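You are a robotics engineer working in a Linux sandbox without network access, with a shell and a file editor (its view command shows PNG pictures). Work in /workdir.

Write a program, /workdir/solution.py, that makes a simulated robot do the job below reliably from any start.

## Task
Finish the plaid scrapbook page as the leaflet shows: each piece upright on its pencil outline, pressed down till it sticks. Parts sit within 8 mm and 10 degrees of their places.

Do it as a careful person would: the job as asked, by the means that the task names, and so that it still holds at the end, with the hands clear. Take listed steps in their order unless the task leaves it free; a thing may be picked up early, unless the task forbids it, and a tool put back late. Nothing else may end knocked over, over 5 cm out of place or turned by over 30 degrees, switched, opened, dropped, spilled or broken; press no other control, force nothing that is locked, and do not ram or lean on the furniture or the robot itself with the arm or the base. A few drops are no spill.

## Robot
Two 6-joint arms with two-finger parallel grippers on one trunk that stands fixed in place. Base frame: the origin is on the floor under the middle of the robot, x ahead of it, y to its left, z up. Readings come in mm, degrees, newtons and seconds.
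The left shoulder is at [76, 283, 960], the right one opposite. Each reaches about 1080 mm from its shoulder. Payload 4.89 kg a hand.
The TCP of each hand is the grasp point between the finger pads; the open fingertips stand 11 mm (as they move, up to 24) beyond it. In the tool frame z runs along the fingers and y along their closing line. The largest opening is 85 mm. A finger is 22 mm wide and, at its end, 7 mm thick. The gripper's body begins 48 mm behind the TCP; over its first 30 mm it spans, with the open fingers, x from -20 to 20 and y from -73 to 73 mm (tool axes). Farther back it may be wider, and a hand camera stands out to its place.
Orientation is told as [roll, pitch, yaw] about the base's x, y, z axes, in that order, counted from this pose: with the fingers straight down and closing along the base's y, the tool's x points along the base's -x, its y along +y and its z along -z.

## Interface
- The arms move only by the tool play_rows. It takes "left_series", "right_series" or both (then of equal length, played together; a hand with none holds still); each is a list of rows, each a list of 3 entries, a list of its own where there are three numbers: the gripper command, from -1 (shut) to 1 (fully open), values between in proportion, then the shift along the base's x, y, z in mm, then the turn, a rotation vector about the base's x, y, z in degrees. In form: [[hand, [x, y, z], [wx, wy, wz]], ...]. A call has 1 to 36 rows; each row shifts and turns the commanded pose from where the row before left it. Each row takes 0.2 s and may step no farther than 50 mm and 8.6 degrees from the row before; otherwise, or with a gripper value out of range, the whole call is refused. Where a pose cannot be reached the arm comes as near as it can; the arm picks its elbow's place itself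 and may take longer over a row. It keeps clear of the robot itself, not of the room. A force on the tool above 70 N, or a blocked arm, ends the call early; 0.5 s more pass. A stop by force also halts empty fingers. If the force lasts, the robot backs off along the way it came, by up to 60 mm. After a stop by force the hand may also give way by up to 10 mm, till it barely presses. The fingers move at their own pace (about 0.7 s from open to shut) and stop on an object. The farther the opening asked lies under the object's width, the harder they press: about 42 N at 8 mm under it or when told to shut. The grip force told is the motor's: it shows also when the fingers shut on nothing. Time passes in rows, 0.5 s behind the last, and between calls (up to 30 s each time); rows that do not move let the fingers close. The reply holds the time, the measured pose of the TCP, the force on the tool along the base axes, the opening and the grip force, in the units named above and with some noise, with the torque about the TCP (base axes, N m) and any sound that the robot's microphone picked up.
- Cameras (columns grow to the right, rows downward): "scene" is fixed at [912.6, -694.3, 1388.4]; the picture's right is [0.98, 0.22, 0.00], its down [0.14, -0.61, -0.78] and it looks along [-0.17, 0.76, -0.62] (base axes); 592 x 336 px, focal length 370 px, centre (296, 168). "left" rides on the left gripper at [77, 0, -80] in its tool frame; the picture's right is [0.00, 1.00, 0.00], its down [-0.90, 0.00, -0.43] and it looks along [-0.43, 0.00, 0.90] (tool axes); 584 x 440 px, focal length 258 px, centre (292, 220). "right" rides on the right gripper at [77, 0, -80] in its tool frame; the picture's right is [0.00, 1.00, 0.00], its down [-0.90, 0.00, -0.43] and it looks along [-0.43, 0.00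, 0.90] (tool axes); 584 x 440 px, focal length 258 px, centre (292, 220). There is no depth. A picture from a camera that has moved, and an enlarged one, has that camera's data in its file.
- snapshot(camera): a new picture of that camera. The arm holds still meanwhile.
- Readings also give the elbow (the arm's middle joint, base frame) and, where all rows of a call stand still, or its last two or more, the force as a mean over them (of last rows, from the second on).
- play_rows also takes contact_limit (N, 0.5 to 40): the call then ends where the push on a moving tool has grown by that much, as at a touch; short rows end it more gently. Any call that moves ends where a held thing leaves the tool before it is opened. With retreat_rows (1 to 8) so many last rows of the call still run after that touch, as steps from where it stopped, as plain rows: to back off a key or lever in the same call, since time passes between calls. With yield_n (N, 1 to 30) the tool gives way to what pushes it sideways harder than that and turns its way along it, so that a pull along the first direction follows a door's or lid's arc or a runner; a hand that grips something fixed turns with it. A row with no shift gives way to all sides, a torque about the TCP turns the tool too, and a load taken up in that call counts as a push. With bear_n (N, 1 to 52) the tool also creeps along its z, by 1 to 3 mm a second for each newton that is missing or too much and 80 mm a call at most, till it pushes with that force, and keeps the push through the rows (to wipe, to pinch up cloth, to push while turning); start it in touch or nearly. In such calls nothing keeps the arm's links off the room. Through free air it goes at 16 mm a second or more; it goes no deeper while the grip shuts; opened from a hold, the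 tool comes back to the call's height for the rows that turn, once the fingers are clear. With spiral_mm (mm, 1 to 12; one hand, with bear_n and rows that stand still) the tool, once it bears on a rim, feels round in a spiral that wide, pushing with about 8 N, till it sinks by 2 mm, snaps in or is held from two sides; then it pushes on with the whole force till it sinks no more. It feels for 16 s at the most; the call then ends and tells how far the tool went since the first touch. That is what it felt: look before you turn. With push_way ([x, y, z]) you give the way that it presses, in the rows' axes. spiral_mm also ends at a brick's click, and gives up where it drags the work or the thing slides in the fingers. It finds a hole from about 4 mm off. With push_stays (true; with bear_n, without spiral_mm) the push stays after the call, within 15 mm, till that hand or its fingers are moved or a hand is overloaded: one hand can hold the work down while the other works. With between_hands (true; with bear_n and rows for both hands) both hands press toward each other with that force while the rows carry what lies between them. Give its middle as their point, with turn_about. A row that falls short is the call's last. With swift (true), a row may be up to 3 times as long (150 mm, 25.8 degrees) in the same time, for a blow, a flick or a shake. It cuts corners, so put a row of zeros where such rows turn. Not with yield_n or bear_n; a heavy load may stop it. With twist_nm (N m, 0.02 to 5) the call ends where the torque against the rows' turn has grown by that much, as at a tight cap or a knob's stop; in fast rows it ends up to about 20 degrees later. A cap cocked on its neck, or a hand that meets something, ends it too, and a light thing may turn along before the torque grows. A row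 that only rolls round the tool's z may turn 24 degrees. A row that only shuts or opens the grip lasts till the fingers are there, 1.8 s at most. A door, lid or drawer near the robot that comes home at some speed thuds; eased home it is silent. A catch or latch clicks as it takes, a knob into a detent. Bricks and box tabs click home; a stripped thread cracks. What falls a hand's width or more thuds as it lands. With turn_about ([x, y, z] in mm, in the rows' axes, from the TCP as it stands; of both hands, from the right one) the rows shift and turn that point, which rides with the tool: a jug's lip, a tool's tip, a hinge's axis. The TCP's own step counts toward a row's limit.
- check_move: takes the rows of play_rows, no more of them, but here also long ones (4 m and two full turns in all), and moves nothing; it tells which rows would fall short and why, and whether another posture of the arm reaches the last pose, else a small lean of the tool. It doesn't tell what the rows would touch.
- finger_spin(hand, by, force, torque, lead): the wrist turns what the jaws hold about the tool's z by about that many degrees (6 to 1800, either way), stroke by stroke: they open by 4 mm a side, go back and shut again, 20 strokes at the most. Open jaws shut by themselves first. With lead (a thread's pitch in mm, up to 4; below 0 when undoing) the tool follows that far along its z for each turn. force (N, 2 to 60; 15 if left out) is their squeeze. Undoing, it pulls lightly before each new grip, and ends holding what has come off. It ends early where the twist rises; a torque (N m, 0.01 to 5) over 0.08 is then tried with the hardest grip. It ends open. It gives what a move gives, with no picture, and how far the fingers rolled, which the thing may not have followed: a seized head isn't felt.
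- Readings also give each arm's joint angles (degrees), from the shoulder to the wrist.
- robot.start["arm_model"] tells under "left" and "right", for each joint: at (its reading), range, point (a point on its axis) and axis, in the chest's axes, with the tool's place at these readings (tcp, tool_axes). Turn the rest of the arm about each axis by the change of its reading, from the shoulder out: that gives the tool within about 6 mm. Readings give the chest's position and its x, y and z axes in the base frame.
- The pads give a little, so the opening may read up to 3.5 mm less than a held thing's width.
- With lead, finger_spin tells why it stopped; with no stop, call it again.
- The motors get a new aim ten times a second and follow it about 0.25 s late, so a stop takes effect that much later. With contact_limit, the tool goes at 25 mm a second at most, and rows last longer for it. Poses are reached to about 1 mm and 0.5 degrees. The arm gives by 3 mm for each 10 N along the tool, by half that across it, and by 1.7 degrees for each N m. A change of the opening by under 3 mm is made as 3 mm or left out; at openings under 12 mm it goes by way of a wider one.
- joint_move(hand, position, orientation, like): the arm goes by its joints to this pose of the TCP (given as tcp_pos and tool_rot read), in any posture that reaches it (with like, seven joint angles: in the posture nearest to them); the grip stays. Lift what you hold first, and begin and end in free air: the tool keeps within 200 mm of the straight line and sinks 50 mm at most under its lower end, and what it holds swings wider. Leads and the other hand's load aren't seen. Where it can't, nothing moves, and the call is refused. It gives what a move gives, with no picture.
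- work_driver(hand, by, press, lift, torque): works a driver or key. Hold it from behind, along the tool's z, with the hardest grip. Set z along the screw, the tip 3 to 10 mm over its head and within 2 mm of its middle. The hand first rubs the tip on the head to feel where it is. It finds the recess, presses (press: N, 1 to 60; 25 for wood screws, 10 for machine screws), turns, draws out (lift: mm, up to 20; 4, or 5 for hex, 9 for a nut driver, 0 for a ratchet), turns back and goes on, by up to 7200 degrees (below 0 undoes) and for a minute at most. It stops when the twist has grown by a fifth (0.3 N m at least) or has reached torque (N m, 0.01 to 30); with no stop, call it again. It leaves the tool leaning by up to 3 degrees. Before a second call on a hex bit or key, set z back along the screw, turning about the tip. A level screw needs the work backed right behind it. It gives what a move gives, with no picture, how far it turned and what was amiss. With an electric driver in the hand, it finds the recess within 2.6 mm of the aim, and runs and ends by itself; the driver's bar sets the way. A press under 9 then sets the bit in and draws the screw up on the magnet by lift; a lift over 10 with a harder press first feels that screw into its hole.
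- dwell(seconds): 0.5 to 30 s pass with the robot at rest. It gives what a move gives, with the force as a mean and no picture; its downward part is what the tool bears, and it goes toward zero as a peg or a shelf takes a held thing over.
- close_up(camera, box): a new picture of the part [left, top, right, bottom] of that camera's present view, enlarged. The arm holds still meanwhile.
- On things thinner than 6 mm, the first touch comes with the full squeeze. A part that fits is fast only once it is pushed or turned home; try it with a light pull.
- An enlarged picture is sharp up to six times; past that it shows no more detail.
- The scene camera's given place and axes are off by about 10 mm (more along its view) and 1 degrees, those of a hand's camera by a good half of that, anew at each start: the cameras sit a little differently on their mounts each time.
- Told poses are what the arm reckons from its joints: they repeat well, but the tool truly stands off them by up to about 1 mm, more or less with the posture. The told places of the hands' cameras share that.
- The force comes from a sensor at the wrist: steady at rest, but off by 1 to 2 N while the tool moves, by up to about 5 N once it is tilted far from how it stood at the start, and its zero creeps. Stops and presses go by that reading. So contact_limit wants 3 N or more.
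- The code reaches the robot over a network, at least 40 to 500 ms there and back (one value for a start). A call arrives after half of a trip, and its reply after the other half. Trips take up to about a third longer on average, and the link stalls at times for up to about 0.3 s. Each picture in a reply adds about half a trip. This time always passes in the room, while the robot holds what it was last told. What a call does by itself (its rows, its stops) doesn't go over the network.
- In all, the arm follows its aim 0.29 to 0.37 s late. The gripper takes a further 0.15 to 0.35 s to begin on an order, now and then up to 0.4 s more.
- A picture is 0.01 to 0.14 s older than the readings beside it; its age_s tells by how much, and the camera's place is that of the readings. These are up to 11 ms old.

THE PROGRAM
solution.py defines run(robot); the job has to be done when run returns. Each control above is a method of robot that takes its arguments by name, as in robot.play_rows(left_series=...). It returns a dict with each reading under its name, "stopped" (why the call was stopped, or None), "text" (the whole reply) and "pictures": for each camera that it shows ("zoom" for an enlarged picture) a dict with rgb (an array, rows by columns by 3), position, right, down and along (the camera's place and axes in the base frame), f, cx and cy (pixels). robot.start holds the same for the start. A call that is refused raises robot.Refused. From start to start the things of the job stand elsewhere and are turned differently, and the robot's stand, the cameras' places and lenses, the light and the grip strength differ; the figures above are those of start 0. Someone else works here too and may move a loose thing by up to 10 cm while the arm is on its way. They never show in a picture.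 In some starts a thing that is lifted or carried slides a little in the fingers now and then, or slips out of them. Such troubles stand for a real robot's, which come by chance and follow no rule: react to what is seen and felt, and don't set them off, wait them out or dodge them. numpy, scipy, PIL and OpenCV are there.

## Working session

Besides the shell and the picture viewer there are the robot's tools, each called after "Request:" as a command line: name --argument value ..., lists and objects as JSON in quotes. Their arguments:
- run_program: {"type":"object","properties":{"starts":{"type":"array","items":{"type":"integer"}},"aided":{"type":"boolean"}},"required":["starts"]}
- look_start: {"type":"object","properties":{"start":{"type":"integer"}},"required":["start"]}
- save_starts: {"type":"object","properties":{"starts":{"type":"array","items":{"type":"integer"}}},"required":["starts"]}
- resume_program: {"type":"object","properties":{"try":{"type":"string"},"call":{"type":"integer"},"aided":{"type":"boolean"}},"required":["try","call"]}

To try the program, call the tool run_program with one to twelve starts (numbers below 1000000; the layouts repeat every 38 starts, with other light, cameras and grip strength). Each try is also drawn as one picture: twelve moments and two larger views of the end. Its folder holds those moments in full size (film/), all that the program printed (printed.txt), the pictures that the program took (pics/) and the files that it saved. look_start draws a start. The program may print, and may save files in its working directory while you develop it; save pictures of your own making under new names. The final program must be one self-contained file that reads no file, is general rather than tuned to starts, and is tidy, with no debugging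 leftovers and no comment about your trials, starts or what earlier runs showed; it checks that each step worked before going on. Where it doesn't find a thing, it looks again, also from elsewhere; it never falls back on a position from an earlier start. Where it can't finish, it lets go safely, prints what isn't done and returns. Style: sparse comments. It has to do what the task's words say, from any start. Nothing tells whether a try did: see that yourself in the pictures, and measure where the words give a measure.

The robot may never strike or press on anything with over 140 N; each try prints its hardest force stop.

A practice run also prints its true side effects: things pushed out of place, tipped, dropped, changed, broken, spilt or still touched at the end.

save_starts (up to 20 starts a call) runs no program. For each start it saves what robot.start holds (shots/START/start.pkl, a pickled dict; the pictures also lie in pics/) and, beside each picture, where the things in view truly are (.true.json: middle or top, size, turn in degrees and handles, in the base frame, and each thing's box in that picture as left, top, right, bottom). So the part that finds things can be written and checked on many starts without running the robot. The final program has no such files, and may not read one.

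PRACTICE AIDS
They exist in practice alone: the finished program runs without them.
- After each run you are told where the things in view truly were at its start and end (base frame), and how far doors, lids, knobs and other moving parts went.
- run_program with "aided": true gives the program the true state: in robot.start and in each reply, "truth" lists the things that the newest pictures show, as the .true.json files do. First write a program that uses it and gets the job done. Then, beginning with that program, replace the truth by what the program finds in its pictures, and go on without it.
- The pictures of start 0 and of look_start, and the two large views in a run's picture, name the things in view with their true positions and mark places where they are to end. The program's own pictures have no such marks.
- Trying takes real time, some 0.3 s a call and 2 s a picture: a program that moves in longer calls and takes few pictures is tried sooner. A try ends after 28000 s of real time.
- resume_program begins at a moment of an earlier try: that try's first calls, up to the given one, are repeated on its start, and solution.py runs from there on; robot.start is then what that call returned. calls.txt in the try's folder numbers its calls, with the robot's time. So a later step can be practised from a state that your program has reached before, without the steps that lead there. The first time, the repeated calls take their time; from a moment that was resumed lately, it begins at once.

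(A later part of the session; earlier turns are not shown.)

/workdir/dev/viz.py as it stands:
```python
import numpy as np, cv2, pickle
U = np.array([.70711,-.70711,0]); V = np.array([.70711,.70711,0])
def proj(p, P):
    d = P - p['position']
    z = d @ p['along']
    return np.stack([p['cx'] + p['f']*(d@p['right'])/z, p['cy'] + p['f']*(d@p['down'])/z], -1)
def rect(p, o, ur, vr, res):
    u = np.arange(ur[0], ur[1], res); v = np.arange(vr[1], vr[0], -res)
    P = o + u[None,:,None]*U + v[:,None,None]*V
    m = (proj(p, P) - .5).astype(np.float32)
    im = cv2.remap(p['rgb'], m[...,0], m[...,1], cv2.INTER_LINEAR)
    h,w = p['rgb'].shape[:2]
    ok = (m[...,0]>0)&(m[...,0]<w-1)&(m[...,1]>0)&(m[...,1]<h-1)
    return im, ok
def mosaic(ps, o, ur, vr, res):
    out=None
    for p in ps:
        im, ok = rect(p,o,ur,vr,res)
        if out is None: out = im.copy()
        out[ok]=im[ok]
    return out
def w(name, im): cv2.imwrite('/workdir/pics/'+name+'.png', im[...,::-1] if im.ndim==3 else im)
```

Request:
run_program --starts '[4]' --aided true

```text
start 4: the program ran to its end; ended at 149 s after 121 calls; force stops 0; side effects: none; picture: runs/007_start4/film.png
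truly, at the start (base frame, mm): chipboard bauble middle [566.0, 290.0, 755.0], turned -45.0 degrees; striped ornament middle [492.0, 216.0, 755.0], turned -45.0 degrees; chipboard bell middle [417.0, 141.0, 755.0], turned -45.0 degrees; chipboard bow middle [611.0, 237.0, 755.0], turned -45.0 degrees; chipboard bow middle [541.0, 166.0, 755.0], turned -45.0 degrees; chipboard bow middle [470.0, 95.0, 755.0], turned -45.0 degrees; matted snapshot middle [474.0, 339.0, 755.0], turned -45.0 degrees; matted snapshot middle [371.0, 237.0, 755.0], turned -45.0 degrees; title banner middle [972.0, -110.0, 755.0], turned -45.0 degrees; letter j tile middle [933.0, -198.0, 755.0], turned -45.0 degrees; letter u tile middle [841.0, -106.0, 755.0], turned -45.0 degrees; letter l tile middle [979.0, -244.0, 755.0], turned -45.0 degrees; letter y tile middle [887.0, -152.0, 755.0], turned -45.0 degrees; date tag middle [788.0, -202.0, 755.0], turned -45.0 degrees; snowflake disc middle [856.0, -269.0, 755.0], turned -45.0 degrees; snowflake disc middle [904.0, -317.0, 755.0], turned -45.0 degrees
truly, at the end (base frame, mm): chipboard bauble middle [566.0, 290.0, 755.0], turned -45.0 degrees; striped ornament middle [492.0, 216.0, 755.0], turned -45.0 degrees; chipboard bell middle [417.0, 141.0, 755.0], turned -45.0 degrees; chipboard bow middle [611.0, 237.0, 755.0], turned -45.0 degrees; chipboard bow middle [541.0, 166.0, 755.0], turned -45.0 degrees; chipboard bow middle [470.0, 95.0, 755.0], turned -45.0 degrees; matted snapshot middle [474.0, 339.0, 755.0], turned -45.0 degrees; matted snapshot middle [371.0, 237.0, 755.0], turned -45.0 degrees; title banner middle [972.0, -110.0, 755.0], turned -45.0 degrees; letter j tile middle [933.0, -198.0, 755.0], turned -45.0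 degrees; letter u tile middle [841.0, -106.0, 755.0], turned -45.0 degrees; letter l tile middle [979.0, -244.0, 755.0], turned -45.0 degrees; letter y tile middle [887.0, -152.0, 755.0], turned -45.0 degrees; date tag middle [788.0, -202.0, 755.0], turned -45.0 degrees; snowflake disc middle [856.0, -269.0, 755.0], turned -45.0 degrees; snowflake disc middle [904.0, -317.0, 755.0], turned -45.0 degrees
t t 75.1 to [639.7 -18.1 747.5] 45 0 -> [640.0, -17.7, 758.7] [0.1, 0.0, 44.8] F [0.7, -0.9, 2.5] gap 85.2 0.1 stopped in row 8 (right hand): the force on the tool changed by as muc []
right t 83.7 to [639.7 -18.1 747.5] 135 0 -> [639.1, -18.9, 771.3] [-0.4, -0.2, 135.2] F [0.3, -0.7, 1.8] gap 30.0 0.4 stopped in row 7 (right hand): the force on the tool changed by as muc []
right t 89.9 to [639.7 -18.1 747.5] 135 10 -> [639.7, -17.3, 772.8] [0.2, 10.3, 135.3] F [0.2, -0.8, 1.5] gap 30.0 0.1 stopped in row 7 (right hand): the force on the tool changed by as muc []
right t 95.8 to [639.7 -18.1 747.5] 135 20 -> [639.9, -18.2, 773.2] [-0.1, 19.9, 134.8] F [0.5, -0.8, 1.0] gap 30.0 0.0 stopped in row 5 (right hand): the force on the tool changed by as muc []
right t 102.0 to [639.7 -18.1 747.5] 135 30 -> [639.6, -18.2, 772.8] [-0.1, 29.9, 134.9] F [0.9, -2.0, 1.0] gap 30.0 0.1 stopped in row 6 (right hand): the force on the tool changed by as muc []
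right t 108.4 to [639.7 -18.1 747.5] 135 40 -> [640.0, -18.2, 771.8] [0.1, 40.2, 135.0] F [1.4, -2.4, 0.2] gap 30.0 0.0 stopped in row 7 (right hand): the force on the tool changed by as muc []
right t 113.4 to [639.7 -18.1 947.5] 45 0 -> [639.1, -18.3, 948.1] [0.1, -0.1, 44.9] F [0.1, -0.5, 0.1] gap 85.2 0.2  []
right t 116.4 to [ 400. -330. 1100.] 0 0 -> [399.6, -330.5, 1100.0] [0.3, -0.2, 0.0] F [0.3, -0.7, 0.8] gap 85.2 0.0  []
left t 117.5 to [ 400.  330. 1100.] 0 0 -> [399.8, 329.6, 1100.3] [0.0, 0.0, 0.0] F [-0.3, -0.6, -0.1] gap 85.2 0.0  []
left t 121.0 to [ 723.6   65.8 1013.2] 45 12 -> [722.9, 65.6, 1013.2] [-0.2, 11.9, 44.9] F [-0.8, -0.4, 0.9] gap 85.2 0.0  []
left t 124.6 to [653.6  -4.1 982.1] 45 -10 -> [653.1, -3.9, 982.5] [0.1, -10.0, 45.0] F [1.2, 0.3, -0.6] gap 85.2 0.1  []
left t 128.7 to [709.4  -3.  993.2] -45 12 -> [709.2, -3.0, 993.9] [-0.2, 12.1, -44.9] F [0.4, -0.6, -1.0] gap 85.2 0.0  []
left t 130.9 to [653.6  52.8 982.1] -45 -10 -> [653.3, 53.3, 982.8] [-0.1, -9.8, -44.8] F [-0.3, -0.4, 0.6] gap 85.2 0.0  []
left t 137.4 to [ 638.3   68.1 1005.3] 135 10 -> [638.3, 68.0, 1005.2] [0.0, 10.0, 135.2] F [-0.3, -0.4, 0.5] gap 85.2 0.0  []
left t 140.2 to [682.1  86.3 935.3] 90 10 -> [681.8, 85.7, 935.1] [0.0, 9.8, 90.2] F [-1.1, -0.1, 1.2] gap 85.2 0.1  []
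left t 143.1 to [710.2  52.4 881.1] 45 5 -> [710.2, 52.4, 880.2] [0.0, 4.8, 44.8] F [-0.5, 0.2, 0.7] gap 85.2 0.0  []
left t 146.2 to [507.9 260.3 950.3] 45 15 -> [507.9, 260.3, 950.0] [0.1, 14.8, 45.1] F [-1.5, -0.2, 0.9] gap 85.2 0.1  []
```

```bash
cd /workdir; cat runs/007_start4/printed.txt | cut -c1-260
```

```text
left t 2.4 to [ 400.  330. 1100.] 0 0 -> [399.7, 329.7, 1100.3] [0.0, -0.1, 0.0] F [0.4, -0.6, -0.3] gap 85.2 0.0  []
right t 3.5 to [ 555.2 -232.1 1083.7] -0.4 0.2 -> [555.2, -232.1, 1083.7] [0.3, 0.2, -0.4] F [-0.3, -0.1, 0.1] gap 85.2 0.0  []
right t 6.2 to [ 723.6   65.8 1013.2] 45 12 -> [719.9, 60.1, 1014.9] [-0.3, 11.5, 44.0] F [0.0, -0.5, 0.5] gap 85.2 0.1  ['right hand out of reach, approached as far as the arm can: row 9 (row 9: joint 3 at its end (1 is at the shoulder); short by 7.0 mm and 1
right t 10.2 to [653.6  -4.1 982.1] 45 -10 -> [650.2, -9.9, 983.2] [0.2, -10.5, 44.0] F [0.3, 0.2, 0.4] gap 85.2 0.0  []
right t 14.3 to [709.4  -3.  993.2] -45 12 -> [705.5, -8.5, 995.0] [-0.1, 11.4, -46.0] F [-0.6, 0.3, 0.8] gap 85.2 0.2  []
right t 16.5 to [653.6  52.8 982.1] -45 -10 -> [650.1, 46.8, 984.2] [0.3, -10.6, -46.0] F [0.6, -1.0, 0.3] gap 85.2 0.1  []
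right t 23.0 to [ 638.3   68.1 1005.3] 135 10 -> [634.8, 62.2, 1006.8] [0.2, 9.4, 134.0] F [0.5, -1.2, 0.1] gap 85.2 0.1  []
right t 25.7 to [682.1  86.3 935.3] 90 10 -> [678.7, 80.1, 935.7] [0.2, 9.6, 89.1] F [0.3, -0.6, 0.4] gap 85.2 0.0  []
right t 28.6 to [710.2  52.4 881.1] 45 5 -> [707.0, 46.7, 881.2] [0.2, 4.4, 44.1] F [-0.2, 0.0, 1.1] gap 85.2 0.0  []
right t 32.8 to [ 870.4 -121.5  910.3] 135 15 -> [866.3, -127.9, 910.1] [-0.2, 14.6, 134.0] F [-0.2, -0.4, 0.1] gap 85.2 0.0  []
right t 38.6 to [694.1  36.4 867.5] 45 0 -> [689.9, 30.1, 867.4] [0.0, -0.5, 44.0] F [0.8, -0.7, -0.1] gap 85.2 0.0  []
right t 43.9 to [639.7 -18.1 747.5] 45 0 -> [635.6, -24.8, 771.6] [0.2, -0.7, 44.0] F [0.5, -0.5, 2.1] gap 0.0 13.5 stopped in row 8 (right hand): the force on the tool changed by as muc []
right t 50.2 to [639.7 -18.1 747.5] 45 0 -> [640.0, -18.0, 771.7] [0.1, 0.3, 45.3] F [0.0, -0.4, 1.4] gap 25.9 0.2 stopped in row 8 (right hand): the force on the tool changed by as muc []
right t 56.4 to [639.7 -18.1 747.5] 45 0 -> [639.6, -18.1, 770.3] [-0.1, -0.1, 44.8] F [0.1, 0.4, 1.2] gap 40.1 0.2 stopped in row 7 (right hand): the force on the tool changed by as muc []
right t 62.7 to [639.7 -18.1 747.5] 45 0 -> [639.4, -18.2, 767.5] [0.0, 0.0, 45.3] F [0.8, -0.1, 1.5] gap 57.1 1.0 stopped in row 8 (right hand): the force on the tool changed by as muc []
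right t 68.8 to [639.7 -18.1 747.5] 45 0 -> [639.9, -18.0, 764.1] [0.1, 0.0, 44.8] F [0.6, -0.1, 2.1] gap 70.1 0.3 stopped in row 7 (right hand): the force on the tool changed by as muc []
right t 75.1 to [639.7 -18.1 747.5] 45 0 -> [640.0, -17.7, 758.7] [0.1, 0.0, 44.8] F [0.7, -0.9, 2.5] gap 85.2 0.1 stopped in row 8 (right hand): the force on the tool changed by as muc []
right t 83.7 to [639.7 -18.1 747.5] 135 0 -> [639.1, -18.9, 771.3] [-0.4, -0.2, 135.2] F [0.3, -0.7, 1.8] gap 30.0 0.4 stopped in row 7 (right hand): the force on the tool changed by as muc []
right t 89.9 to [639.7 -18.1 747.5] 135 10 -> [639.7, -17.3, 772.8] [0.2, 10.3, 135.3] F [0.2, -0.8, 1.5] gap 30.0 0.1 stopped in row 7 (right hand): the force on the tool changed by as muc []
right t 95.8 to [639.7 -18.1 747.5] 135 20 -> [639.9, -18.2, 773.2] [-0.1, 19.9, 134.8] F [0.5, -0.8, 1.0] gap 30.0 0.0 stopped in row 5 (right hand): the force on the tool changed by as muc []
right t 102.0 to [639.7 -18.1 747.5] 135 30 -> [639.6, -18.2, 772.8] [-0.1, 29.9, 134.9] F [0.9, -2.0, 1.0] gap 30.0 0.1 stopped in row 6 (right hand): the force on the tool changed by as muc []
right t 108.4 to [639.7 -18.1 747.5] 135 40 -> [640.0, -18.2, 771.8] [0.1, 40.2, 135.0] F [1.4, -2.4, 0.2] gap 30.0 0.0 stopped in row 7 (right hand): the force on the tool changed by as muc []
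right t 113.4 to [639.7 -18.1 947.5] 45 0 -> [639.1, -18.3, 948.1] [0.1, -0.1, 44.9] F [0.1, -0.5, 0.1] gap 85.2 0.2  []
right t 116.4 to [ 400. -330. 1100.] 0 0 -> [399.6, -330.5, 1100.0] [0.3, -0.2, 0.0] F [0.3, -0.7, 0.8] gap 85.2 0.0  []
left t 117.5 to [ 400.  330. 1100.] 0 0 -> [399.8, 329.6, 1100.3] [0.0, 0.0, 0.0] F [-0.3, -0.6, -0.1] gap 85.2 0.0  []
left t 121.0 to [ 723.6   65.8 1013.2] 45 12 -> [722.9, 65.6, 1013.2] [-0.2, 11.9, 44.9] F [-0.8, -0.4, 0.9] gap 85.2 0.0  []
left t 124.6 to [653.6  -4.1 982.1] 45 -10 -> [653.1, -3.9, 982.5] [0.1, -10.0, 45.0] F [1.2, 0.3, -0.6] gap 85.2 0.1  []
left t 128.7 to [709.4  -3.  993.2] -45 12 -> [709.2, -3.0, 993.9] [-0.2, 12.1, -44.9] F [0.4, -0.6, -1.0] gap 85.2 0.0  []
left t 130.9 to [653.6  52.8 982.1] -45 -10 -> [653.3, 53.3, 982.8] [-0.1, -9.8, -44.8] F [-0.3, -0.4, 0.6] gap 85.2 0.0  []
left t 137.4 to [ 638.3   68.1 1005.3] 135 10 -> [638.3, 68.0, 1005.2] [0.0, 10.0, 135.2] F [-0.3, -0.4, 0.5] gap 85.2 0.0  []
left t 140.2 to [682.1  86.3 935.3] 90 10 -> [681.8, 85.7, 935.1] [0.0, 9.8, 90.2] F [-1.1, -0.1, 1.2] gap 85.2 0.1  []
left t 143.1 to [710.2  52.4 881.1] 45 5 -> [710.2, 52.4, 880.2] [0.0, 4.8, 44.8] F [-0.5, 0.2, 0.7] gap 85.2 0.0  []
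left t 146.2 to [507.9 260.3 950.3] 45 15 -> [507.9, 260.3, 950.0] [0.1, 14.8, 45.1] F [-1.5, -0.2, 0.9] gap 85.2 0.1  []
```

```bash
cd /workdir; cat > dev/cal1.py <<'E'
import sys; sys.path.insert(0,'dev')
import numpy as np, cv2, pickle
from scipy.spatial.transform import Rotation as Rot
from scipy.optimize import least_squares
from scipy.ndimage import map_coordinates, gaussian_filter1d
from viz import w
def rz(a): return Rot.from_euler('z',a,degrees=True).as_matrix()
class View:
    def __init__(s,p,m,page,off=.5):
        A=np.array([p['right'],p['down'],p['along']]).T
        s.rgb=p['rgb']; s.f=p['f']*(1+(m[6] if len(m)>6 else 0)); s.c=np.array([p['cx'],p['cy']])-off
        Q=rz(page[3]).T
        s.pos=Q@(p['position']+A@m[:3]-page[:3]); s.A=Q@A@Rot.from_rotvec(np.radians(m[3:6])).as_matrix()
    def project(s,P):
        d=(P-s.pos)@s.A; return s.c+s.f*d[...,:2]/d[...,2:]
    def back(s,px,z=0):
        d=np.concatenate([(px-s.c)/s.f,np.ones(px.shape[:-1]+(1,))],-1)@s.A.T
        return s.pos+d*((z-s.pos[2])/d[...,2:])
    def ortho(s,c,half,res,z=0):
        u=np.arange(-half[0]+res/2,half[0],res); v=-np.arange(-half[1]+res/2,half[1],res)
        P=np.stack(np.broadcast_arrays(c[0]+u[None,:],c[1]+v[:,None],z),-1)
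        m=s.project(P).astype(np.float32)
        h,w=s.rgb.shape[:2]
        return cv2.remap(s.rgb,m[...,0],m[...,1],cv2.INTER_CUBIC),(m[...,0]>0)&(m[...,0]<w-1)&(m[...,1]>0)&(m[...,1]<h-1)
def edges(v,half,reach):
    g=v.rgb.max(2).astype(np.float32); out=[]
    t=np.arange(-reach-4,reach+4,.25)
    for k in range(4):
        n=rz(90*k)[:,0]; e=rz(90*k)[:,1]
        for c in np.linspace(-120,120,7):
            P=n*(half+t)[:,None,None]+e*(c+np.linspace(-18,18,19))[None,:,None]
            px=v.project(P)
            if px.min()<1 or px[...,0].max()>582 or px[...,1].max()>438: continue
            if px[...,1].max()>255: continue
            prof=map_coordinates(g,[px[...,1],px[...,0]],order=1).mean(1)
            d=-gaussian_filter1d(prof,3,order=1)
            i=16+np.argmax(d[16:-16])
            if prof[i-12]<1.2*prof[i+12]: continue
            j=np.clip((d[i-1]-d[i+1])/(2*(d[i-1]-2*d[i]+d[i+1])),-1,1)
            out.append((v.project(n*(half+t[i]+j*.25)+e*c),n))
    return np.array([o[0] for o in out]),np.array([o[1] for o in out])
def calib(pics,page,usef=False,off=.5,zfix=None):
    x=np.r_[page,np.zeros(7),150]
    for reach in (14,5,2.5):
        obs=[edges(View(p,x[4:11],x[:4],off),x[11],reach) for p in pics]
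        def res(x):
            r=[(View(p,x[4:11],x[:4],off).back(px)*n).sum(1)-x[11] for p,(px,n) in zip(pics,obs)]
            return np.concatenate(r+[x[4:7]/20,x[7:10]/2,[x[10]*(1 if usef else 1e4)],[(x[2]-zfix)*5 if zfix else 0]])
        x=least_squares(res,x,loss='soft_l1',f_scale=.4).x
    r=res(x); k=np.cumsum([0]+[len(o[0]) for o in obs])
    print(np.round(x,3),'rms',[ (k[i+1]-k[i],round(float(np.sqrt(np.mean(r[k[i]:k[i+1]]**2))),2)) for i in range(len(pics))])
    return x
if __name__=='__main__':
    np.set_printoptions(suppress=True,linewidth=200,legacy='1.25')
    S=pickle.load(open('runs/007_start4/shots.pkl','rb'))
    X={}
    for cam in('right','left'):
        pics=[s for s in S if s['tag']=='cal' and s['cam']==cam]
        for usef in(True,False):
            for z in (None,747.5):
                x=calib(pics,[682,24,747.5,-45],usef,zfix=z)
        X[cam]=x
        ims=[View(p,x[4:11],x[:4]).ortho((0,0),(180,180),.8)[0] for p in pics]+[np.zeros((450,450,3),np.uint8)]
        w('cal_'+cam,np.vstack([np.hstack(ims[:4]),np.hstack(ims[4:])]))
    pickle.dump(X,open('dev/x7.pkl','wb'))
E
python dev/cal1.py
```

```text
[680.112  25.585 747.603 -45.663   4.112  -0.193   2.32   -0.544   0.182  -0.016   0.    152.378] rms [(21, 0.11), (14, 0.11), (19, 0.26), (21, 0.33), (14, 0.29), (14, 0.13), (8, 0.04)]
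[680.112  25.584 747.501 -45.661   4.122  -0.167   2.417  -0.538   0.181  -0.02    0.    152.428] rms [(21, 0.1), (14, 0.11), (19, 0.26), (21, 0.34), (14, 0.3), (14, 0.13), (8, 0.04)]
[680.112  25.587 747.575 -45.664   4.112  -0.133   2.361  -0.537   0.182  -0.016   0.    152.443] rms [(21, 0.11), (14, 0.11), (19, 0.26), (21, 0.33), (14, 0.29), (14, 0.13), (8, 0.04)]
[680.112  25.585 747.501 -45.662   4.121  -0.145   2.424  -0.536   0.181  -0.019   0.    152.45 ] rms [(21, 0.11), (14, 0.11), (19, 0.26), (21, 0.33), (14, 0.3), (14, 0.13), (8, 0.04)]
[682.084  24.255 748.726 -44.874   3.531  -1.942   7.196  -0.094   0.04   -0.147   0.009 151.47 ] rms [(19, 0.1), (14, 0.12), (19, 0.1), (14, 0.06), (14, 0.04), (12, 0.18), (8, 0.07)]
[682.079  24.258 747.501 -44.87    3.543  -2.305   8.309  -0.101   0.04   -0.151   0.009 151.479] rms [(19, 0.11), (14, 0.1), (19, 0.1), (14, 0.08), (14, 0.04), (12, 0.17), (8, 0.07)]
[682.09   24.235 749.077 -44.896   3.509  -0.545   7.196   0.047   0.041  -0.124   0.    152.707] rms [(19, 0.15), (14, 0.12), (19, 0.1), (14, 0.1), (14, 0.05), (12, 0.19), (8, 0.06)]
[682.083  24.236 747.501 -44.895   3.525  -0.953   8.654   0.045   0.04   -0.125   0.    152.757] rms [(19, 0.16), (14, 0.1), (19, 0.11), (14, 0.12), (14, 0.05), (12, 0.18), (8, 0.06)]
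```

View /workdir/pics/cal_right.png

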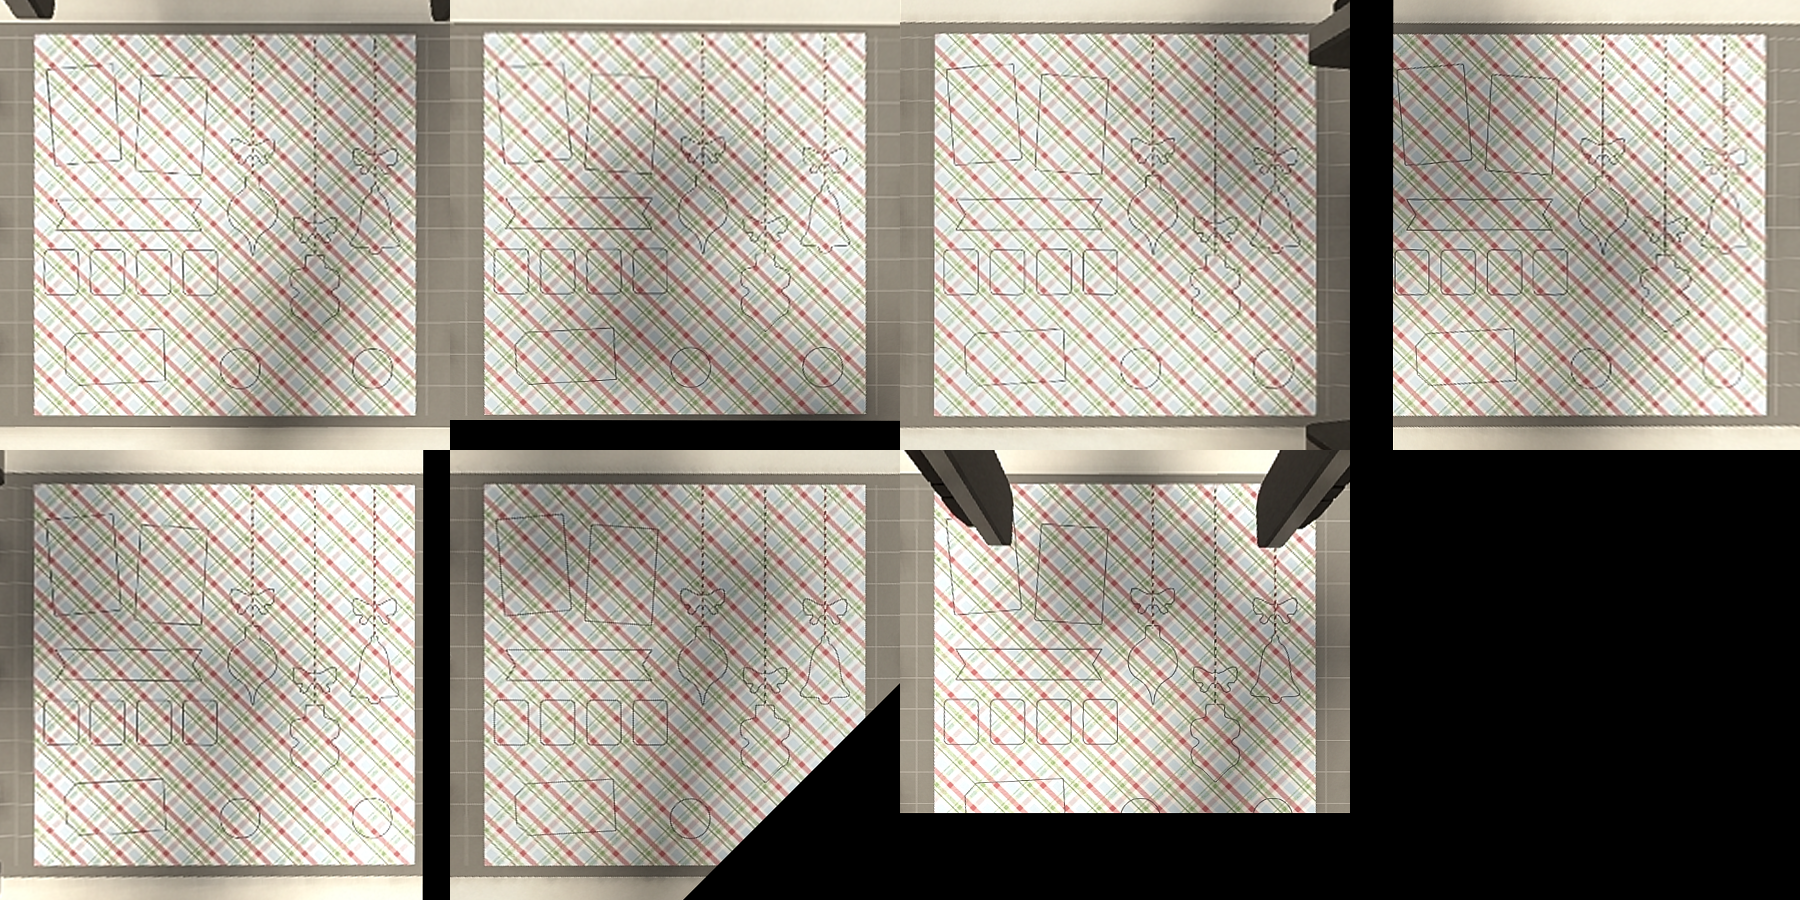

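```bash
cd /workdir; cat > dev/at1.py <<'E'
from cal1 import *
S=pickle.load(open('runs/007_start4/shots.pkl','rb')); X=pickle.load(open('dev/x7.pkl','rb'))
pos=[(300,110),(205,20),(270,20),(335,20),(400,20),(235,-85),(330,-85),(398,-85),(-370,75),(-370,-70),(-270,105),(-270,0),(-270,-105),(-200,100),(-200,0),(-200,-100)]
ims=[]
for p,c in zip([s for s in S if s['tag']=='piece'],pos):
    x=X[p['cam']]; v=View(p,x[4:11],x[:4])
    im,ok=v.ortho(c,(70,20) if c==(300,110) else (45,45),.2,10.5)
    im[~ok]=0
    if c==(300,110): im=cv2.resize(im,(450,129)); im=np.vstack([im,np.zeros((321,450,3),np.uint8)])
    ims.append(im)
w('a',np.vstack([np.hstack(ims[i:i+4]) for i in range(0,16,4)]))
E
python dev/at1.py
```

```text
(no output)
```

View /workdir/pics/a.png

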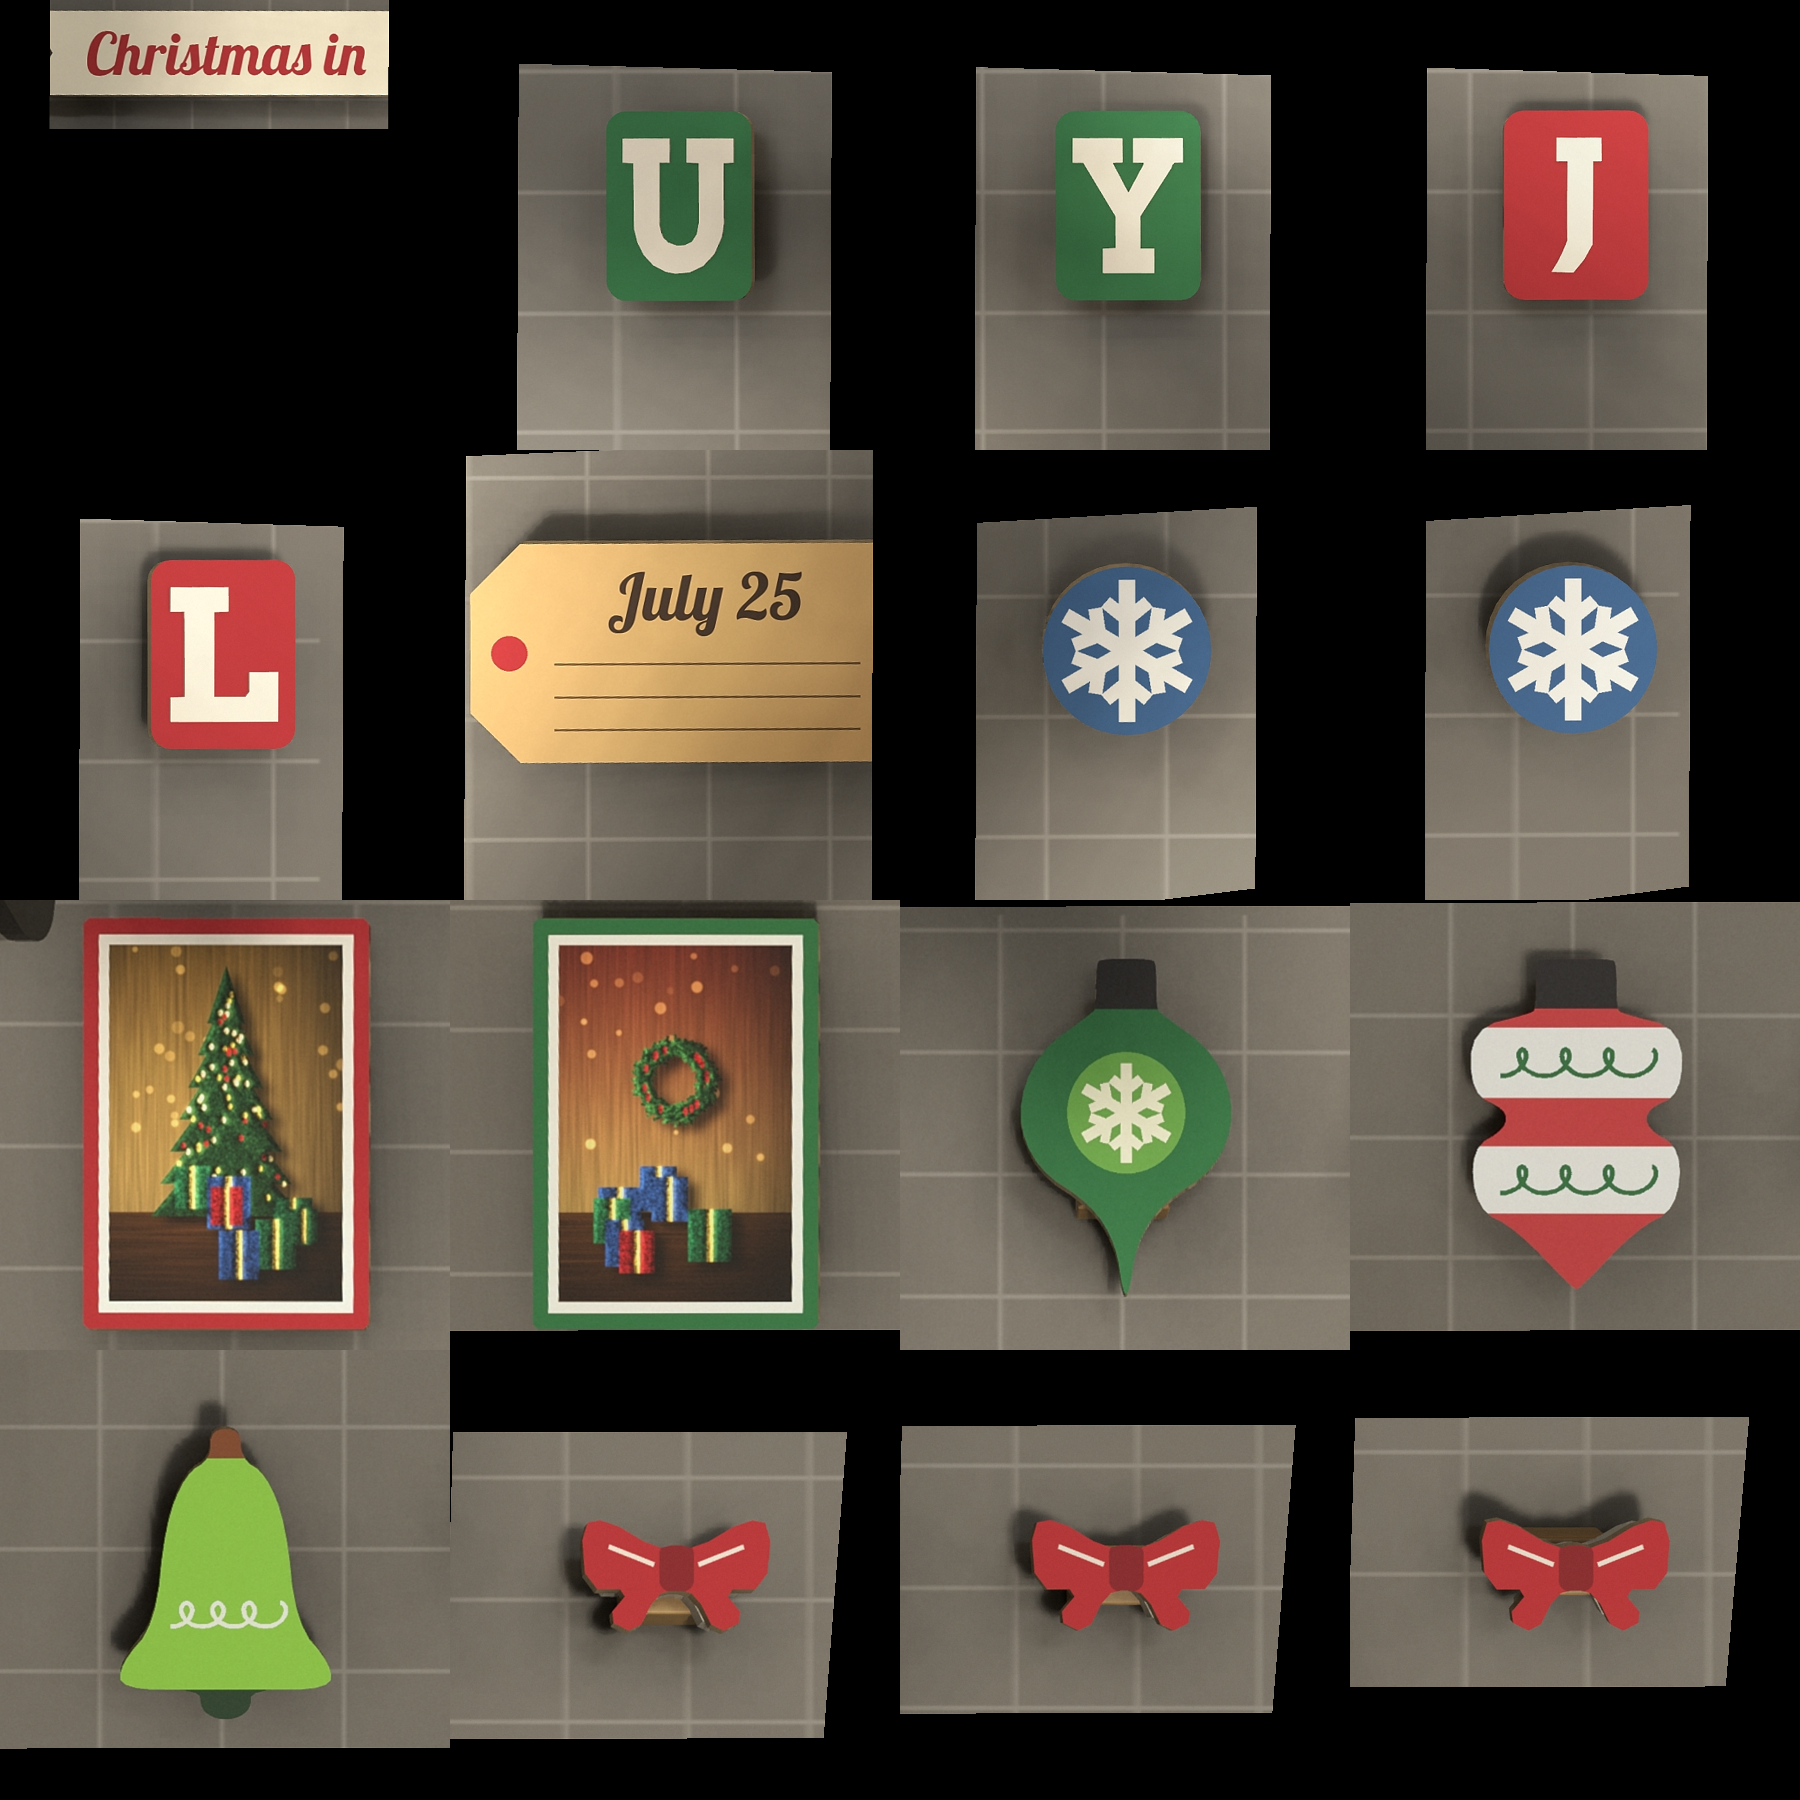

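```bash
cd /workdir; cat > dev/art.py <<'E'
def spin(deg):
    c, s = np.cos(np.radians(deg)), np.sin(np.radians(deg))
    return np.array([[c, -s], [s, c]])


def poly(*numbers):
    return np.reshape(numbers, (-1, 2)).astype(float)


def mirrored(*numbers):
    half = poly(*numbers)
    return np.vstack([half, half[::-1] * [-1, 1]])


def box(x0, y0, x1, y1):
    return poly(x0, y0, x1, y0, x1, y1, x0, y1)


def circle(x, y, r):
    return np.array([spin(a)[:, 0] * r + [x, y] for a in range(0, 360, 10)])


def stroke(x0, y0, x1, y1, width):
    side = np.array([y0 - y1, x1 - x0]) * width / 2 / np.hypot(x1 - x0, y1 - y0)
    return poly(x0, y0, x1, y1, x1, y1, x0, y0) + np.outer([1, 1, -1, -1], side)


def snowflake(y, size):
    spoke = stroke(0, 0, 0, 1, .23), stroke(0, .42, .29, .7, .21), stroke(0, .42, -.29, .7, .21)
    return [p @ spin(a) * size + [0, y] for a in range(0, 360, 60) for p in spoke]


def script(base, width, *stems):
    return [stroke(x, base, x + .2 * h, base + h, width) for x, h in poly(*stems)]


RED, GREEN, WHITE, LIME = (186, 50, 52), (50, 115, 60), (228, 223, 208), (138, 188, 70)
BLUE, KRAFT, CREAM, DARK = (70, 103, 142), (218, 172, 100), (228, 215, 180), (45, 40, 36)
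FIR, FLOOR, GOLD, RUST, GREY = (48, 66, 34), (58, 38, 27), (135, 98, 46), (135, 68, 42), (118, 110, 98)
TILE = mirrored(10.5, 19, 13.3, 17.8, 14.5, 15, 14.5, -15, 13.3, -17.8, 10.5, -19)
FRAME, MOUNT, PHOTO = box(-28.5, -41, 28.5, 41), box(-25.5, -38, 25.5, 38), box(-23.3, -35.6, 23.3, 35.6)

# Each piece from above in mm, as layers of (colour, polygons); the first polygon is its outline.
ART = {
    "tree snapshot": [
        (RED, FRAME), (WHITE, MOUNT), (GOLD, PHOTO), (FLOOR, box(-23.3, -35.6, 23.3, -17.6)),
        (FIR, poly(0, 31, 15, -18, -14, -18), box(6, -29, 17, -16)),
        (BLUE, box(-1.5, -31, 6.5, -21)), (RED, box(-3, -21, 4.5, -11))],
    "wreath snapshot": [
        (GREEN, FRAME), (WHITE, MOUNT), (RUST, PHOTO), (GOLD, box(-23.3, -17.6, 23.3, 0)),
        (FLOOR, box(-23.3, -35.6, 23.3, -17.6)), (FIR, circle(0, 8.5, 9)), (RUST, circle(0, 8.5, 4.2)),
        (GREEN, box(2.5, -27, 11, -17), box(-16, -24, -9, -15)), (BLUE, box(-7, -19, 2.5, -9)),
        (RED, box(-11, -29.5, -4, -21))],
    "bauble": [
        (GREEN, mirrored(5.7, 33, 6.1, 23.3, 12, 19, 17, 13.8, 20, 8.3, 21, 3, 20, -2.6, 16.6, -8,
                         11, -13, 6, -17, 3, -22.5, .3, -33)),
        (DARK, box(-6, 23.3, 6, 33)), ((115, 165, 72), circle(0, 2.9, 11.8)), (WHITE, *snowflake(2.9, 9.9))],
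    "striped ornament": [
        (RED, mirrored(7.8, 33, 8.3, 23.3, 15, 21.8, 19, 19, 21, 14, 20.8, 10, 18.5, 5.5, 15, 3.5, 14, 1,
                       15.5, -2, 19, -4.5, 20.6, -8.5, 20.4, -13, 17.5, -18, 12, -21.5, 0, -33)),
        (DARK, box(-8.3, 23.3, 8.3, 33)), (WHITE, box(-21, 5.2, 21, 19.3), box(-21, -18, 21, -4.4)),
        (GREEN, *[box(-15, y, 15, y + .8) for y in (9.6, -13.8)],
         *[circle(x, y, 1.3) for x in (-10.7, -2, 6.6) for y in (13.2, -10.2)])],
    "bell": [
        (LIME, mirrored(1.5, 29, 3, 27, 3.4, 23, 8.5, 18, 11.5, 11, 13, 0, 14.5, -8, 17.5, -14, 20.5, -18.5,
                        21, -21.5, 19, -23, 5.2, -23.4, 4.6, -27, 2, -29)),
        (RUST, box(-4, 23, 4, 29)), (FIR, box(-6, -29, 6, -23.4)),
        (WHITE, box(-11, -11, 11, -10.2), *[circle(x, -7.6, 1.3) for x in (-8, -1.7, 4.6, 11)])],
    "bow": [
        (RED, mirrored(3.5, 6, 9, 9, 14.5, 11, 17.5, 10.3, 18.9, 5, 18.5, 1.5, 15.7, -3, 12, -3, 11.6, -5,
                       12.8, -6.2, 12.6, -8.6, 9.8, -11, 6.8, -10, 3, -4, 1, -3.3)),
        ((135, 42, 42), box(-3.4, -3.3, 3.4, 6)), (WHITE, stroke(4.5, 2, 13.5, 5.7, 1), stroke(-4.5, 2, -13.5, 5.7, 1))],
    "banner": [
        (CREAM, mirrored(62, 13, 54.2, 0, 62, -13)),
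        ((160, 42, 45), box(-41, 5.4, -34, 7), box(-42, -6.6, -35, -5),
         *script(-6.4, 2.3, -43, 12, -34.6, 13, -29.3, 9, -25, 9, -17.8, 9, -10.5, 8, -6.2, 12, -1, 9, 3.8, 9,
                 8.4, 9, 13, 8, 17.7, 9, 24.4, 8, 31.5, 9, 36.4, 9, 41, 9))],
    "letter J": [
        (RED, TILE), (WHITE, box(-4, 8.6, 5, 13.5), poly(-1.8, 9, 3.4, 9, 3.4, -7.6, -.4, -13.4, -4.8, -13.2, -1.8, -7.6))],
    "letter U": [
        (GREEN, TILE), (WHITE, mirrored(0, -7.8, 2.8, -6.8, 3.9, -4, 3.9, 8.6, 1.6, 8.6, 1.6, 13.5, 11.2, 13.5,
                                        11.2, 8.6, 9, 8.6, 9, -5, 7.2, -10, 4, -12.7, 0, -13.5))],
    "letter L": [
        (RED, TILE), (WHITE, box(-10.6, 8.6, 1.2, 13.5), box(-7.4, -9, -2, 9), box(-10.6, -13.5, 11, -8.6),
                      box(5.2, -9, 11, -3.6))],
    "letter Y": [
        (GREEN, TILE), (WHITE, mirrored(0, 2.7, 3, 8.6, 1.4, 8.6, 1.4, 13.5, 11, 13.5, 11, 8.6, 9, 8.6, 2.4, -2.3,
                                        2.4, -8.7, 5.1, -8.7, 5.1, -13.5))],
    "disc": [(BLUE, circle(0, 0, 17)), (WHITE, *snowflake(0, 14.3))],
    "tag": [
        (KRAFT, poly(-42, 12, -32, 22, 42, 22, 42, -22, -32, -22, -42, -12)), (RED, circle(-34.2, 0, 3.6)),
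        (FLOOR, *[box(-25, y - .15, 36, y + .15) for y in (-2, -8.7, -15.4)], box(11.5, 6.7, 22, 8),
         *script(6.7, 1.8, -10, 10, -6.5, 6, -3, 6, .4, 9, 3.8, 6, 6.8, 6, 14.5, 9, 21.5, 9))],
}
E
cat > dev/at2.py <<'E'
from cal1 import *
exec(open('dev/art.py').read())
def render(name,half,res):
    k=4/res; n=(int(2*half[0]*k),int(2*half[1]*k))
    def fill(im,p,c): cv2.fillPoly(im,[np.round(((p*[1,-1]+half)*k-.5)*16).astype(np.int32)],c,shift=4)
    im=np.zeros((n[1],n[0],3),np.uint8); m=np.zeros((n[1],n[0]),np.uint8)
    for c,*ps in ART[name]:
        for p in ps: fill(im,p,c)
    fill(m,ART[name][0][1],1); im[m==0]=GREY
    return cv2.resize(im,None,fx=.25,fy=.25,interpolation=cv2.INTER_AREA)
S=pickle.load(open('runs/007_start4/shots.pkl','rb')); X=pickle.load(open('dev/x7.pkl','rb'))
pos=[(300,110),(205,20),(270,20),(335,20),(400,20),(235,-85),(330,-85),(398,-85),(-370,75),(-370,-70),(-270,105),(-270,0),(-270,-105),(-200,100),(-200,0),(-200,-100)]
names=['banner','letter U','letter Y','letter J','letter L','tag','disc','disc','tree snapshot','wreath snapshot','bauble','striped ornament','bell','bow','bow','bow']
ims=[]
for p,c,n in zip([s for s in S if s['tag']=='piece'],pos,names):
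    x=X[p['cam']]; v=View(p,x[4:11],x[:4])
    if p['cam']=='right': c=np.array(c)+[.5,3.5+(c[0]-200)*.004]
    half=(90,22.5) if n=='banner' else (45,45)
    im,ok=v.ortho(c,half,.2,10.5)
    t=render(n,np.array(half),.2)
    im=(im*.5+t*.5).astype(np.uint8)
    if n=='banner': ban=np.hstack([im,t]); continue
    ims.append(im)
ims.append(ims[0]*0)
w('a',np.vstack([ban]+[np.hstack(ims[i:i+4]) for i in range(0,16,4)]))
# pencil outlines
x=X['left']; out=None
for p in [s for s in S if s['tag'] in('page',) and s['cam']=='left']:
    im,ok=View(p,x[4:11],x[:4]).ortho((0,0),(160,160),.25)
    if out is None: out=im.copy()
    out[ok]=im[ok]
g=np.log(out.max(2).astype(np.float32)+10)
line=cv2.GaussianBlur(cv2.morphologyEx(g,cv2.MORPH_BLACKHAT,np.ones((9,9))),(0,0),1.5)
from scipy.optimize import minimize
L=[('tree snapshot',-113,88,5),('wreath snapshot',-43,81,-4),('bauble',22,9,0),('striped ornament',72,-54,0),('bell',120,5,0),('bow',22,60,0),('bow',72,-3,0),('bow',120,52,0),('banner',-77,9,0),('letter J',-131,-37,0),('letter U',-94,-37,0),('letter L',-57,-37,0),('letter Y',-20,-37,0),('tag',-88,-106,3),('disc',12,-115,0),('disc',118,-115,0)]
for n,u,v,a in L:
    P=ART[n][0][1]; P=np.vstack([np.linspace(P[i-1],P[i],int(np.linalg.norm(P[i]-P[i-1]))+2)[:-1] for i in range(len(P))])
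    def f(q,line):
        Q=(P*q[3:5])@spin(q[2]).T+q[:2]
        return -map_coordinates(line,[(160-Q[:,1])*4-.5,(Q[:,0]+160)*4-.5],order=1).mean()
    q=np.array([u,v,a,.94,.94])
    for l in (cv2.GaussianBlur(line,(0,0),4),line):
        q=minimize(f,q,args=(l,),method='Nelder-Mead',options=dict(initial_simplex=np.vstack([q,q+np.diag([1,1,1,.02,.02])]))).x
    print(n,np.round(q,2))
    Q=P@spin(q[2]).T+q[:2]
    cv2.polylines(out,[np.round((Q*[1,-1]+160)*4).astype(np.int32)],True,(0,0,255),1)
w('b',out)
E
python dev/at2.py
```

```text
tree snapshot [-112.94   87.98    4.97    0.94    0.94]
wreath snapshot [-42.85  79.93  -4.02   0.94   0.94]
bauble [22.14  7.36 -0.06  0.95  0.94]
striped ornament [ 72.12 -55.4    0.     0.95   0.93]
bell [ 1.2017e+02  4.0500e+00 -5.0000e-02  9.3000e-01  9.5000e-01]
bow [ 2.221e+01  5.866e+01 -3.000e-02  9.500e-01  9.100e-01]
bow [72.15 -4.38  0.    0.95  0.91]
bow [120.28  50.62   0.     0.95   0.91]
banner [-76.96   7.88  -0.     0.94   0.94]
letter J [-131.    -38.13    0.      0.94    0.95]
letter U [-94.02 -38.13  -0.     0.94   0.95]
letter L [-57.   -38.13   0.     0.94   0.95]
letter Y [-19.95 -38.18  -0.     0.94   0.94]
tag [ -88.01 -106.3     3.09    0.94    0.94]
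disc [  12.03 -115.25    1.65    0.94    0.94]
disc [ 118.12 -115.22    1.03    0.94    0.94]
```

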